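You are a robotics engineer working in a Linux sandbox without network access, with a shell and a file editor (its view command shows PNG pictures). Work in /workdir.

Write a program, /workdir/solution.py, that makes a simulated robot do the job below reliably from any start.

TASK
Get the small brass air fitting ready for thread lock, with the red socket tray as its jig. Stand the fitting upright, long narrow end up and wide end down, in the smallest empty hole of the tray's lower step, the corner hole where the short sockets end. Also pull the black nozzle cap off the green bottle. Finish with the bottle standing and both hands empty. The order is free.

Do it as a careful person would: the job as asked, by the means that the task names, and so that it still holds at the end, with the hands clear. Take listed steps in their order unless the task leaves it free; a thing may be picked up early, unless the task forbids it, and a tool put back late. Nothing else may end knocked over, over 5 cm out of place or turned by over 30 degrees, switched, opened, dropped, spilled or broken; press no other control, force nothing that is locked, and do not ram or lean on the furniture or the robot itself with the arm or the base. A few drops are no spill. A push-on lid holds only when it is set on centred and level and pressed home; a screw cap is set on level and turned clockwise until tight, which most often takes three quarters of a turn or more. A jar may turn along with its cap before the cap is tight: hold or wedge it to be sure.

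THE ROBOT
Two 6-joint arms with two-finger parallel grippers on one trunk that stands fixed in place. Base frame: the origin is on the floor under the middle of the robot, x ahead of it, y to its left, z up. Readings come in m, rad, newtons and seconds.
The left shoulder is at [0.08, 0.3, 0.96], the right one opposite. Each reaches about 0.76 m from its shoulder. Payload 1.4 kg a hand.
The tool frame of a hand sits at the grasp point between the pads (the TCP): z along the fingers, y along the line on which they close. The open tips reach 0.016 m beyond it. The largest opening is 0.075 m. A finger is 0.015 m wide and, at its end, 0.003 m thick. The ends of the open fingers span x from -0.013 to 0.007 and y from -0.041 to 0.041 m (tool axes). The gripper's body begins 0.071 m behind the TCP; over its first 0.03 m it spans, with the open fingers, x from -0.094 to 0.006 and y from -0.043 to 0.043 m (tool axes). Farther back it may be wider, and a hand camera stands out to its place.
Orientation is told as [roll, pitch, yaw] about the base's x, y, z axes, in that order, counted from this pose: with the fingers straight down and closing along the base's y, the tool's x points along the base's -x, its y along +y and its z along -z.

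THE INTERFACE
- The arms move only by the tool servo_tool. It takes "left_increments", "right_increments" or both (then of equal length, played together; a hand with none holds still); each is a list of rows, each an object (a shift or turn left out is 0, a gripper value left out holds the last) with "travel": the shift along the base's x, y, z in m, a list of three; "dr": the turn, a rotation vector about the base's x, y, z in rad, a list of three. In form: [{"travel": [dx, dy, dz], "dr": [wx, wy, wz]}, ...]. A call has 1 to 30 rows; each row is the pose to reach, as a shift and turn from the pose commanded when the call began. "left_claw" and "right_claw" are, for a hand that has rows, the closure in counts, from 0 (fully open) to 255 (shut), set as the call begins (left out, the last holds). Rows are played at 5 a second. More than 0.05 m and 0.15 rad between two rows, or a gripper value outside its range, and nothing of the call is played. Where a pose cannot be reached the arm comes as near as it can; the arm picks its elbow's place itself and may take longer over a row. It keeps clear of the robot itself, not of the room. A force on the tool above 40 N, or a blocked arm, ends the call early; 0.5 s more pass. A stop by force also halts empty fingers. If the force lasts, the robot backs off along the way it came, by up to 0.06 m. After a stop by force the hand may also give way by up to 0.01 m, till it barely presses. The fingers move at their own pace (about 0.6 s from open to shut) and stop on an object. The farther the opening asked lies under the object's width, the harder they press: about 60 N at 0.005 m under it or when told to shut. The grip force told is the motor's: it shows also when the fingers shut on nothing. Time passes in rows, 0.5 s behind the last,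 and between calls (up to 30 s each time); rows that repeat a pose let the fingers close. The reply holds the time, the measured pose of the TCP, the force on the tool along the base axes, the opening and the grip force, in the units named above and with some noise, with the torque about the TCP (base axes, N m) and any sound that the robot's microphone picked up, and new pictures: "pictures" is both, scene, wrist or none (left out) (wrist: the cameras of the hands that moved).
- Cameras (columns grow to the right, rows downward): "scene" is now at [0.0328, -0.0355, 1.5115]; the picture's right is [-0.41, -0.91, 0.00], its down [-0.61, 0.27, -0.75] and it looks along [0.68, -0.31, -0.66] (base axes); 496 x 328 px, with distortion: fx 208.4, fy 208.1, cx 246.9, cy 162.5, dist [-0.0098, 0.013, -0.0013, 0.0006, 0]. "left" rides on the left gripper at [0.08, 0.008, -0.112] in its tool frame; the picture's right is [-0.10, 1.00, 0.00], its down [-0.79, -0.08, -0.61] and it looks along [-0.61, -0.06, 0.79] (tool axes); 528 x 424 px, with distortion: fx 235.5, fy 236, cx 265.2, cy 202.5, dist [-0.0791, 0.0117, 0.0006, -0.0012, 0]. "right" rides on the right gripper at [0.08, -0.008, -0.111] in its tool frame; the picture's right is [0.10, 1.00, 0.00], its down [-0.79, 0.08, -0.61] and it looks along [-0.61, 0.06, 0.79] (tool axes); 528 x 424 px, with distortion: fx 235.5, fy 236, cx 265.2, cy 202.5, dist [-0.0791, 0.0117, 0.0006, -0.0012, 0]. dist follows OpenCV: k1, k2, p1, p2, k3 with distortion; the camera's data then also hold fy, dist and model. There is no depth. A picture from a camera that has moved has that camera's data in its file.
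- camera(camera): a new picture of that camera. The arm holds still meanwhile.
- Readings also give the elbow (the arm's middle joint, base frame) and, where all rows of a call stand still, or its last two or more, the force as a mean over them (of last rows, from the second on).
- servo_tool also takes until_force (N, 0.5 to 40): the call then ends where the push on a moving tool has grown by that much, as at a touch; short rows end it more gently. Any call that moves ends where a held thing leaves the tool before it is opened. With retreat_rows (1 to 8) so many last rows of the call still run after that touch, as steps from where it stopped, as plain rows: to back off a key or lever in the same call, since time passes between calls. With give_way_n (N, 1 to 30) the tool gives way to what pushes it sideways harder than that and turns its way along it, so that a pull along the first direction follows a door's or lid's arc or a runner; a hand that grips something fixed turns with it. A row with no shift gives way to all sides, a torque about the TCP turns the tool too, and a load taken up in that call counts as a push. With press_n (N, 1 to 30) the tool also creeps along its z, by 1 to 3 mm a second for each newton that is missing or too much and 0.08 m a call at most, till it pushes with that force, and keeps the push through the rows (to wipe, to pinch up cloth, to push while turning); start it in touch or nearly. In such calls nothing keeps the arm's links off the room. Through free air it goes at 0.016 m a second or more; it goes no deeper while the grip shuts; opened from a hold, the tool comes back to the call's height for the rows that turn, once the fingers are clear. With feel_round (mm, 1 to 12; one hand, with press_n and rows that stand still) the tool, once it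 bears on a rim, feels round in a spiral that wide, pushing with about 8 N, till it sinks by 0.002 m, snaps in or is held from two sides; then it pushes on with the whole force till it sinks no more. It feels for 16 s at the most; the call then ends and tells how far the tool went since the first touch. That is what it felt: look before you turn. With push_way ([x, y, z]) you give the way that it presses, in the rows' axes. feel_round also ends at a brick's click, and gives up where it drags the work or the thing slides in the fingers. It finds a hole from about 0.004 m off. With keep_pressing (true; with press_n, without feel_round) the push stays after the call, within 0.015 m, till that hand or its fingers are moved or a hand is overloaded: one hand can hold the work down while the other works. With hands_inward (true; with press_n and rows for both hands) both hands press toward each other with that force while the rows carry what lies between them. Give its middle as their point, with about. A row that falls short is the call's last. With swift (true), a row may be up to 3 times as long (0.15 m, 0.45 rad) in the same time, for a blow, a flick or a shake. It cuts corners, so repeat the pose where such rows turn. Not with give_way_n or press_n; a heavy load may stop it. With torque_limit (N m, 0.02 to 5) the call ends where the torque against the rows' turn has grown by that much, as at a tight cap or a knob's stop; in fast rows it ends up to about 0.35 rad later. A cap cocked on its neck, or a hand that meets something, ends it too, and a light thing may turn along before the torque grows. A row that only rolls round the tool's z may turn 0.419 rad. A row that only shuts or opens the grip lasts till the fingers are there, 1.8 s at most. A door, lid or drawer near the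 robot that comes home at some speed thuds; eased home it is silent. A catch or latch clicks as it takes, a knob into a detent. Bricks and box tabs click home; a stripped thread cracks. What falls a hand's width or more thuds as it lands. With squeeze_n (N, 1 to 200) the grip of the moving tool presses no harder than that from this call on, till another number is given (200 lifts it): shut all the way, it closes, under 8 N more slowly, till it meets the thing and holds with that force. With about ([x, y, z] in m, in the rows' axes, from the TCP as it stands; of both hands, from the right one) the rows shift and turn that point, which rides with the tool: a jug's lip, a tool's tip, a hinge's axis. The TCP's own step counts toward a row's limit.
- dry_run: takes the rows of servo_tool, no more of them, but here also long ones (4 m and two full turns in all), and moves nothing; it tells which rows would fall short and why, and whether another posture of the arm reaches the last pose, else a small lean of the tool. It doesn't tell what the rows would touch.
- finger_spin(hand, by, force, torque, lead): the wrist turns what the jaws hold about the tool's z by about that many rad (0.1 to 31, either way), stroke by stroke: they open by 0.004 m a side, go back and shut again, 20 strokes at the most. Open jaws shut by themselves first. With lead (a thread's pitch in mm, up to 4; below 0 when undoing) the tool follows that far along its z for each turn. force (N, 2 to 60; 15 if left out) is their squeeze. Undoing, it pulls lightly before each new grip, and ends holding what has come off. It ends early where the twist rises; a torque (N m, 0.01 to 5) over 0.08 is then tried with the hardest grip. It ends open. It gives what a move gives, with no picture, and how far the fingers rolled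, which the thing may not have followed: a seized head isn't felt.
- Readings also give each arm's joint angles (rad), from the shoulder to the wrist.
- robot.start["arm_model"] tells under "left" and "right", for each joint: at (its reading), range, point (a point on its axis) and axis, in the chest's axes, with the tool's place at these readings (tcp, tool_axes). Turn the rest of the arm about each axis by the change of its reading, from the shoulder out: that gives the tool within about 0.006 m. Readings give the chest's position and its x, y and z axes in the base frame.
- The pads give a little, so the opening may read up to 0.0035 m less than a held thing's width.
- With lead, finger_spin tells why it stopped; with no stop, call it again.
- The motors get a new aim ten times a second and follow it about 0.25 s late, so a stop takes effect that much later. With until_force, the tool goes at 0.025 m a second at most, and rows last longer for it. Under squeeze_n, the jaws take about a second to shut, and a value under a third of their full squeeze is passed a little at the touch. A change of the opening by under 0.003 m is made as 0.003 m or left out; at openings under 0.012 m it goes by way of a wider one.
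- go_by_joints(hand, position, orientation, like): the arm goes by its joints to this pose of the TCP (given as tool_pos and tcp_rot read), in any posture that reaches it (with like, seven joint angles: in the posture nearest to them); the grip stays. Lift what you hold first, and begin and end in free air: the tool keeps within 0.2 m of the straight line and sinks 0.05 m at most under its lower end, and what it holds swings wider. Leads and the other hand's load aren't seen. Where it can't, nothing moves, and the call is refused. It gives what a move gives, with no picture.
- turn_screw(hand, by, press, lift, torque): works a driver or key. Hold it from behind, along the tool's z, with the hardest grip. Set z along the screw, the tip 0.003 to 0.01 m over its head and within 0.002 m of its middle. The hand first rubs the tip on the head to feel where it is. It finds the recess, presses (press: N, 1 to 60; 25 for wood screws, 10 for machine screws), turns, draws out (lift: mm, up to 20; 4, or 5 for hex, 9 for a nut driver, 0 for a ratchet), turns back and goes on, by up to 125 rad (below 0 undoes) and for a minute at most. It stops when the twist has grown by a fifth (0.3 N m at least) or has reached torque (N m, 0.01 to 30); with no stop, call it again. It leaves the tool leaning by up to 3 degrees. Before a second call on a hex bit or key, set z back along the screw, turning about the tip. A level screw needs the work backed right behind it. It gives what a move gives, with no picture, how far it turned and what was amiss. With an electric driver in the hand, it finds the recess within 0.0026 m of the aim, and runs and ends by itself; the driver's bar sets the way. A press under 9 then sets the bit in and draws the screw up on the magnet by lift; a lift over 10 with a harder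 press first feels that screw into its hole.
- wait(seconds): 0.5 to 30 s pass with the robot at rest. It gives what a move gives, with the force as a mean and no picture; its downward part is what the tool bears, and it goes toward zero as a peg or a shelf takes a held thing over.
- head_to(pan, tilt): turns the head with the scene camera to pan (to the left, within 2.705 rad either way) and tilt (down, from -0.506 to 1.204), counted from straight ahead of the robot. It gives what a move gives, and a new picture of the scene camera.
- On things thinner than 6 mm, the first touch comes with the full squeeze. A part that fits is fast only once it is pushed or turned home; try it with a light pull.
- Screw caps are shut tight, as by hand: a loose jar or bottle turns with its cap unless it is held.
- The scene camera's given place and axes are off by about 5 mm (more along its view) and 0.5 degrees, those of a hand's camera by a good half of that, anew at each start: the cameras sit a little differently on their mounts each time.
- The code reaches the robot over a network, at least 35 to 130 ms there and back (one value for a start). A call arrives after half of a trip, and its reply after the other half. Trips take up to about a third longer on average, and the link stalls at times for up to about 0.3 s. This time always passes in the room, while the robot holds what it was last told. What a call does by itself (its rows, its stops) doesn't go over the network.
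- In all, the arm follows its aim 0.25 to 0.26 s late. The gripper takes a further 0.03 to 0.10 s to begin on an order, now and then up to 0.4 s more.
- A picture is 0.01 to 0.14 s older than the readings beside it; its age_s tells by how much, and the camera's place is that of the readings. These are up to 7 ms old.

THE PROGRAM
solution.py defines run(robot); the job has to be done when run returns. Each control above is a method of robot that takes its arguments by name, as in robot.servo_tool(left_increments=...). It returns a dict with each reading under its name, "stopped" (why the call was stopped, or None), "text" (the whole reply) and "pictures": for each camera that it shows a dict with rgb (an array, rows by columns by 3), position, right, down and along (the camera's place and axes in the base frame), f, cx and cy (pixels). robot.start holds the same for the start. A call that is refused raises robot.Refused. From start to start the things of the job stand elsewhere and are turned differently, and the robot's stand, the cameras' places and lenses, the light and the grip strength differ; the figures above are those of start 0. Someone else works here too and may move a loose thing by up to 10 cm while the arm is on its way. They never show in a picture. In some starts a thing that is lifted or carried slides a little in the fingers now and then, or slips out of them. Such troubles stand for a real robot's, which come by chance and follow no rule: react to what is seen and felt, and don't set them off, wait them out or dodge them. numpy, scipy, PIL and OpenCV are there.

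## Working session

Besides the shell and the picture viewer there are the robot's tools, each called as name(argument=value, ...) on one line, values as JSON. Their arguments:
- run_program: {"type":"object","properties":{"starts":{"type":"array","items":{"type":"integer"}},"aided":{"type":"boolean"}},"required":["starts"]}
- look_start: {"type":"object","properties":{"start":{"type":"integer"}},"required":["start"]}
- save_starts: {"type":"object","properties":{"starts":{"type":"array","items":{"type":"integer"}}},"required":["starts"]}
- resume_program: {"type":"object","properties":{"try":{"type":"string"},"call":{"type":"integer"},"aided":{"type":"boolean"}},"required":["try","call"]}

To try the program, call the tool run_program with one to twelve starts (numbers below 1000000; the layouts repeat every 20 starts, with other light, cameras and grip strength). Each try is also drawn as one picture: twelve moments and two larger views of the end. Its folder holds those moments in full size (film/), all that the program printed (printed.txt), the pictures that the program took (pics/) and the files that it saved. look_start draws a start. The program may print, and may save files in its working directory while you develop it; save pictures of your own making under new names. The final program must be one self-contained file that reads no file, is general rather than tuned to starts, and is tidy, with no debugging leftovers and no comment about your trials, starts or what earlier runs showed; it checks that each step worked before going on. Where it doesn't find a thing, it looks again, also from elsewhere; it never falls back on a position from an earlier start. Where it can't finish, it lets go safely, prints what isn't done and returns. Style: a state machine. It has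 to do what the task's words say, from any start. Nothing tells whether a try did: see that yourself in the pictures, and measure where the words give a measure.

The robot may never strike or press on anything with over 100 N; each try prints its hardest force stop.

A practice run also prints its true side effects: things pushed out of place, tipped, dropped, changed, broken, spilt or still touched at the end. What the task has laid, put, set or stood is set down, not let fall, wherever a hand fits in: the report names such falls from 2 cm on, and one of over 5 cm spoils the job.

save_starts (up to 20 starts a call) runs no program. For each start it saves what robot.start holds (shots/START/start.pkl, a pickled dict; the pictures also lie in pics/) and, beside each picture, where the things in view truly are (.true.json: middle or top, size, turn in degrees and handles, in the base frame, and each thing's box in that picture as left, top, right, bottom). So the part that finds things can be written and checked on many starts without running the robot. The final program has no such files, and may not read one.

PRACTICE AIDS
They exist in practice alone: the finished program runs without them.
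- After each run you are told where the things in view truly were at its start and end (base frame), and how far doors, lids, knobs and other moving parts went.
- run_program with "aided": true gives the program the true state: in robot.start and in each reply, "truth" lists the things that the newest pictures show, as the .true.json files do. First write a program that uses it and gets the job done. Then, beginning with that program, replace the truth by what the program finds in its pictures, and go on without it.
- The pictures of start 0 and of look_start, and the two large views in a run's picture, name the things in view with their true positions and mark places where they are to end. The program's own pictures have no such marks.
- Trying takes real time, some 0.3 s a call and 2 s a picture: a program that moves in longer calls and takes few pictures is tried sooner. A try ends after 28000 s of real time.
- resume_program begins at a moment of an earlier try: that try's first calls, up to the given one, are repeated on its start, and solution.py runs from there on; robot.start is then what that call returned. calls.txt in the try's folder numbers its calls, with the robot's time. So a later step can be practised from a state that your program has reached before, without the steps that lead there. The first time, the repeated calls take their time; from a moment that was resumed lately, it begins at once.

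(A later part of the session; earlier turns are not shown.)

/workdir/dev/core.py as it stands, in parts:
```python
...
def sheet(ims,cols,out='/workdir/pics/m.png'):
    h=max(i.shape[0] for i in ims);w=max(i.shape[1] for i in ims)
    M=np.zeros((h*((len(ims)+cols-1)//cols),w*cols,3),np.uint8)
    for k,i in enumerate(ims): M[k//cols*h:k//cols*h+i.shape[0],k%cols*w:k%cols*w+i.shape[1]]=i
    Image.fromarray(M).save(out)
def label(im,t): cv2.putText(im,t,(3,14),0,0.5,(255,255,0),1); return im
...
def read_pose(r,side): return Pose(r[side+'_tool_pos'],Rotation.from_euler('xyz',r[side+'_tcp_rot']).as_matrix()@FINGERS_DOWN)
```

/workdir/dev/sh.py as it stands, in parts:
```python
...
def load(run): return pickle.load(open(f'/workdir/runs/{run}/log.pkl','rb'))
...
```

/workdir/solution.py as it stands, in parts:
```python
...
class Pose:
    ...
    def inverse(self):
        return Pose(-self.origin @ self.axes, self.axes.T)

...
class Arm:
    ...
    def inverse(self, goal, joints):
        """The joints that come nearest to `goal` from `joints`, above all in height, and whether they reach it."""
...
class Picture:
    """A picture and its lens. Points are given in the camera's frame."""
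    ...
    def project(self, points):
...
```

View /workdir/pics/m.png

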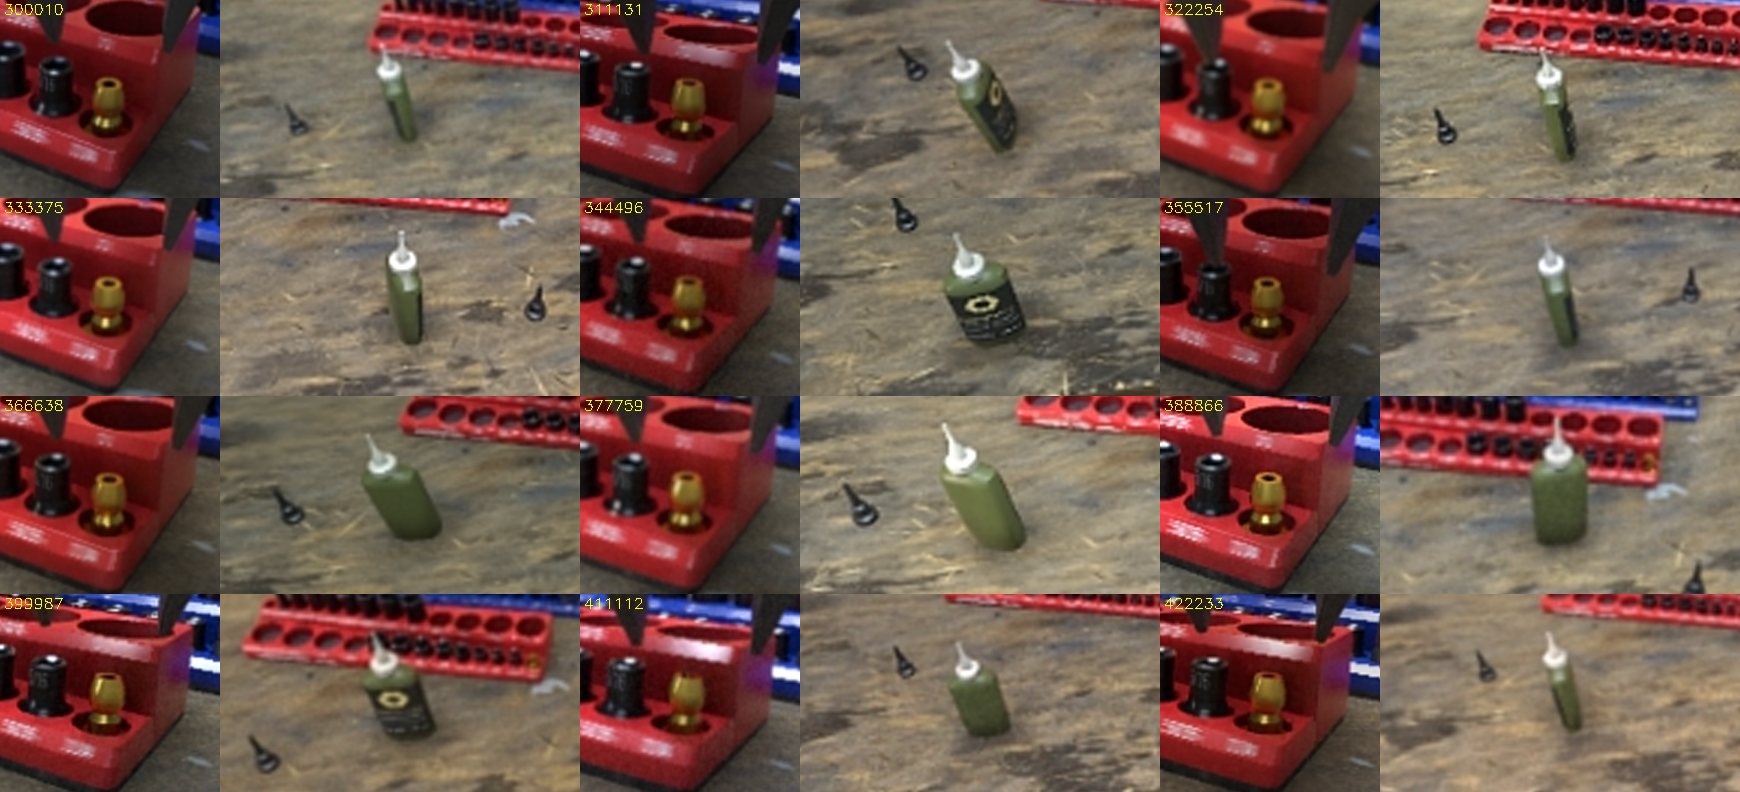

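View /workdir/runs/023_start355517/film.png

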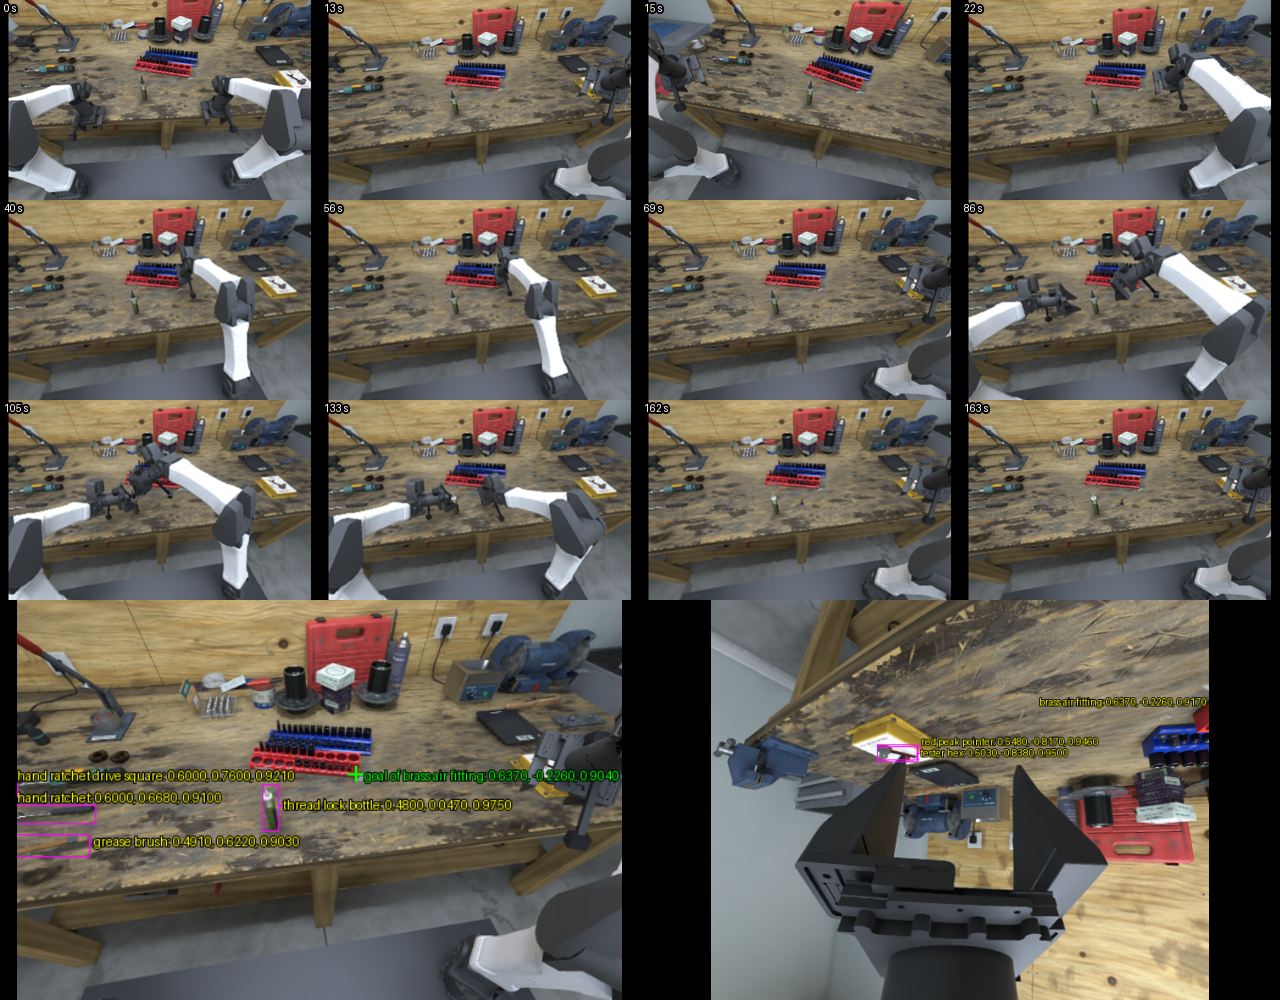

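View /workdir/runs/023_start422233/film.png

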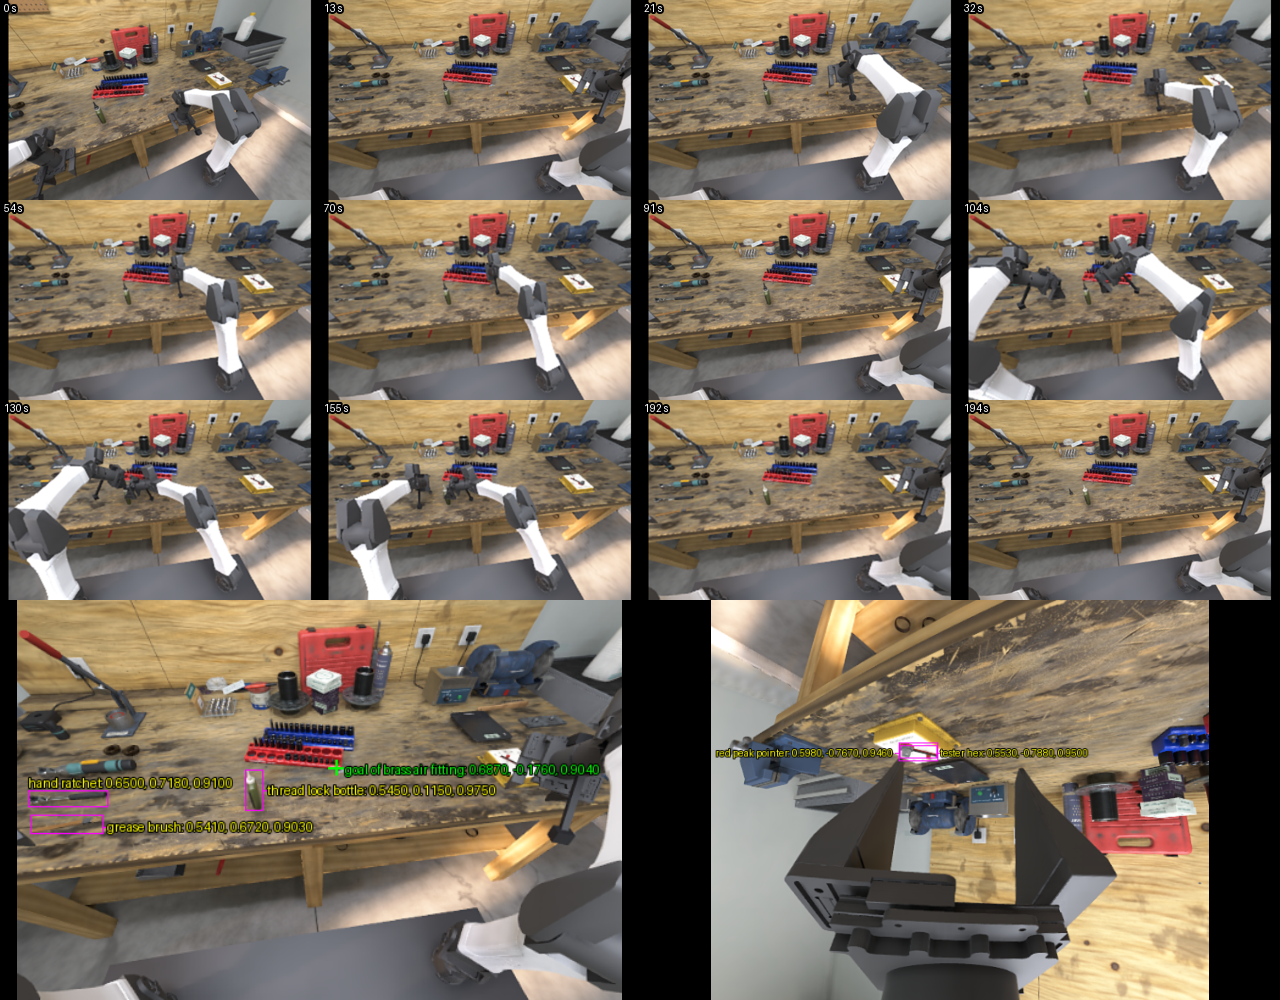

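```bash
cd /workdir/dev; cat > verify_end.py <<'EOF'
from core import *
import sys,json,os
H={10:(.587,-.176),11:(.637,-.076),14:(.637,-.176),15:(.587,-.176),16:(.637,-.126),17:(.637,-.226),18:(.587,-.076),19:(.637,-.126),6:(.637,-.176),7:(.587,.024),12:(.687,-.126),13:(.687,-.176)}
def pic(f):
    d=json.load(open(f[:-3]+'json')); d['rgb']=np.asarray(Image.open(f).convert('RGB')); return Picture(d)
ims=[]
for d in sorted(glob.glob('/workdir/runs/023_*')):
    n=int(d.split('start')[1]); fs=sorted(glob.glob(d+'/pics/*scene.png'))
    s=pic(fs[-1]); c=s.project(s.read_pose.inverse()(np.r_[H[n%20],0.922]))
    x,y=int(round(c[0])),int(round(c[1]))
    e=cv2.resize(np.uint8(s.rgb[y-12:y+13,x-20:x+15]),None,fx=10,fy=10,interpolation=cv2.INTER_CUBIC)
    ims.append(label(e.copy(),str(n)))
sheet(ims,4)
EOF
python3 verify_end.py; cmp /workdir/solution.py /workdir/runs/023_start300010/solution.py && echo same; grep -n "open(\|truth\|imwrite\|pickle" /workdir/solution.py; rm -rf /workdir/__pycache__; cat /workdir/runs/023_*/printed.txt | sort | uniq -c
```

```text
same
     12 Done.
```

View /workdir/pics/m.png

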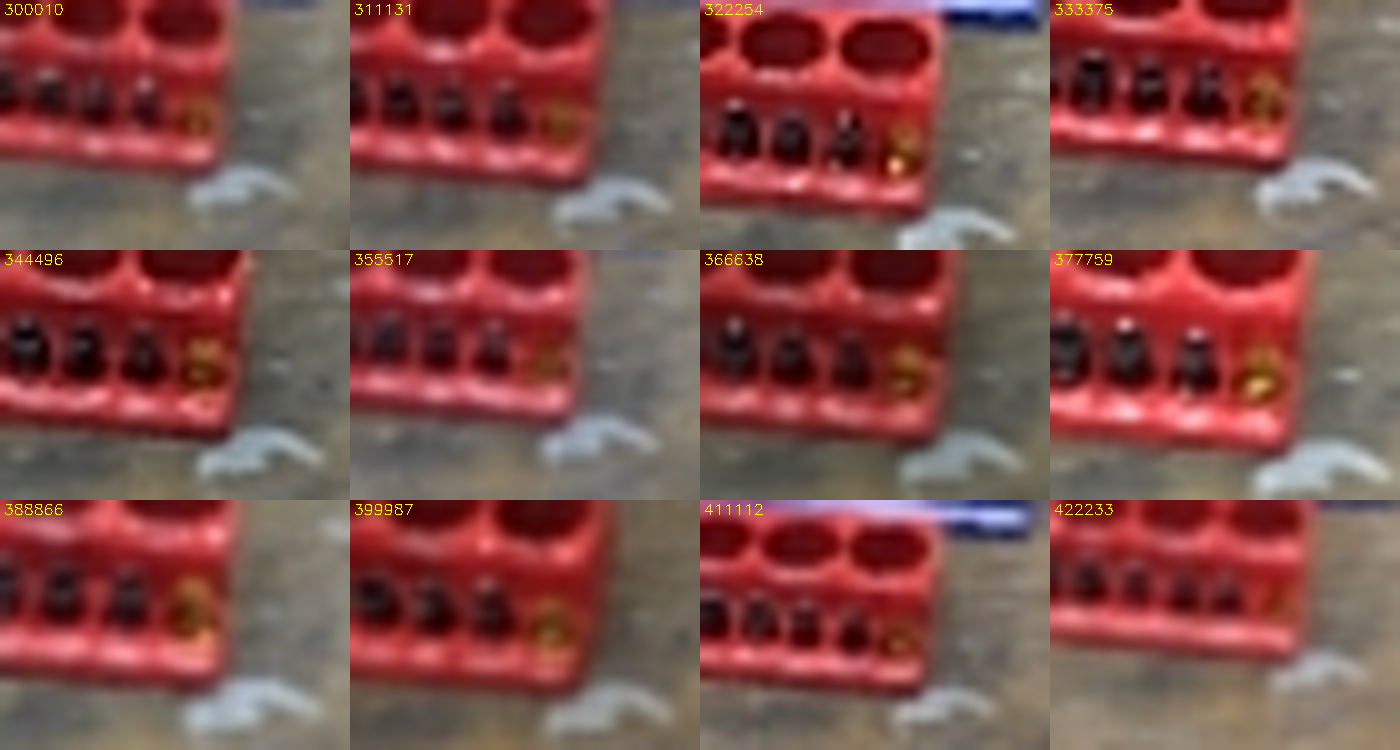

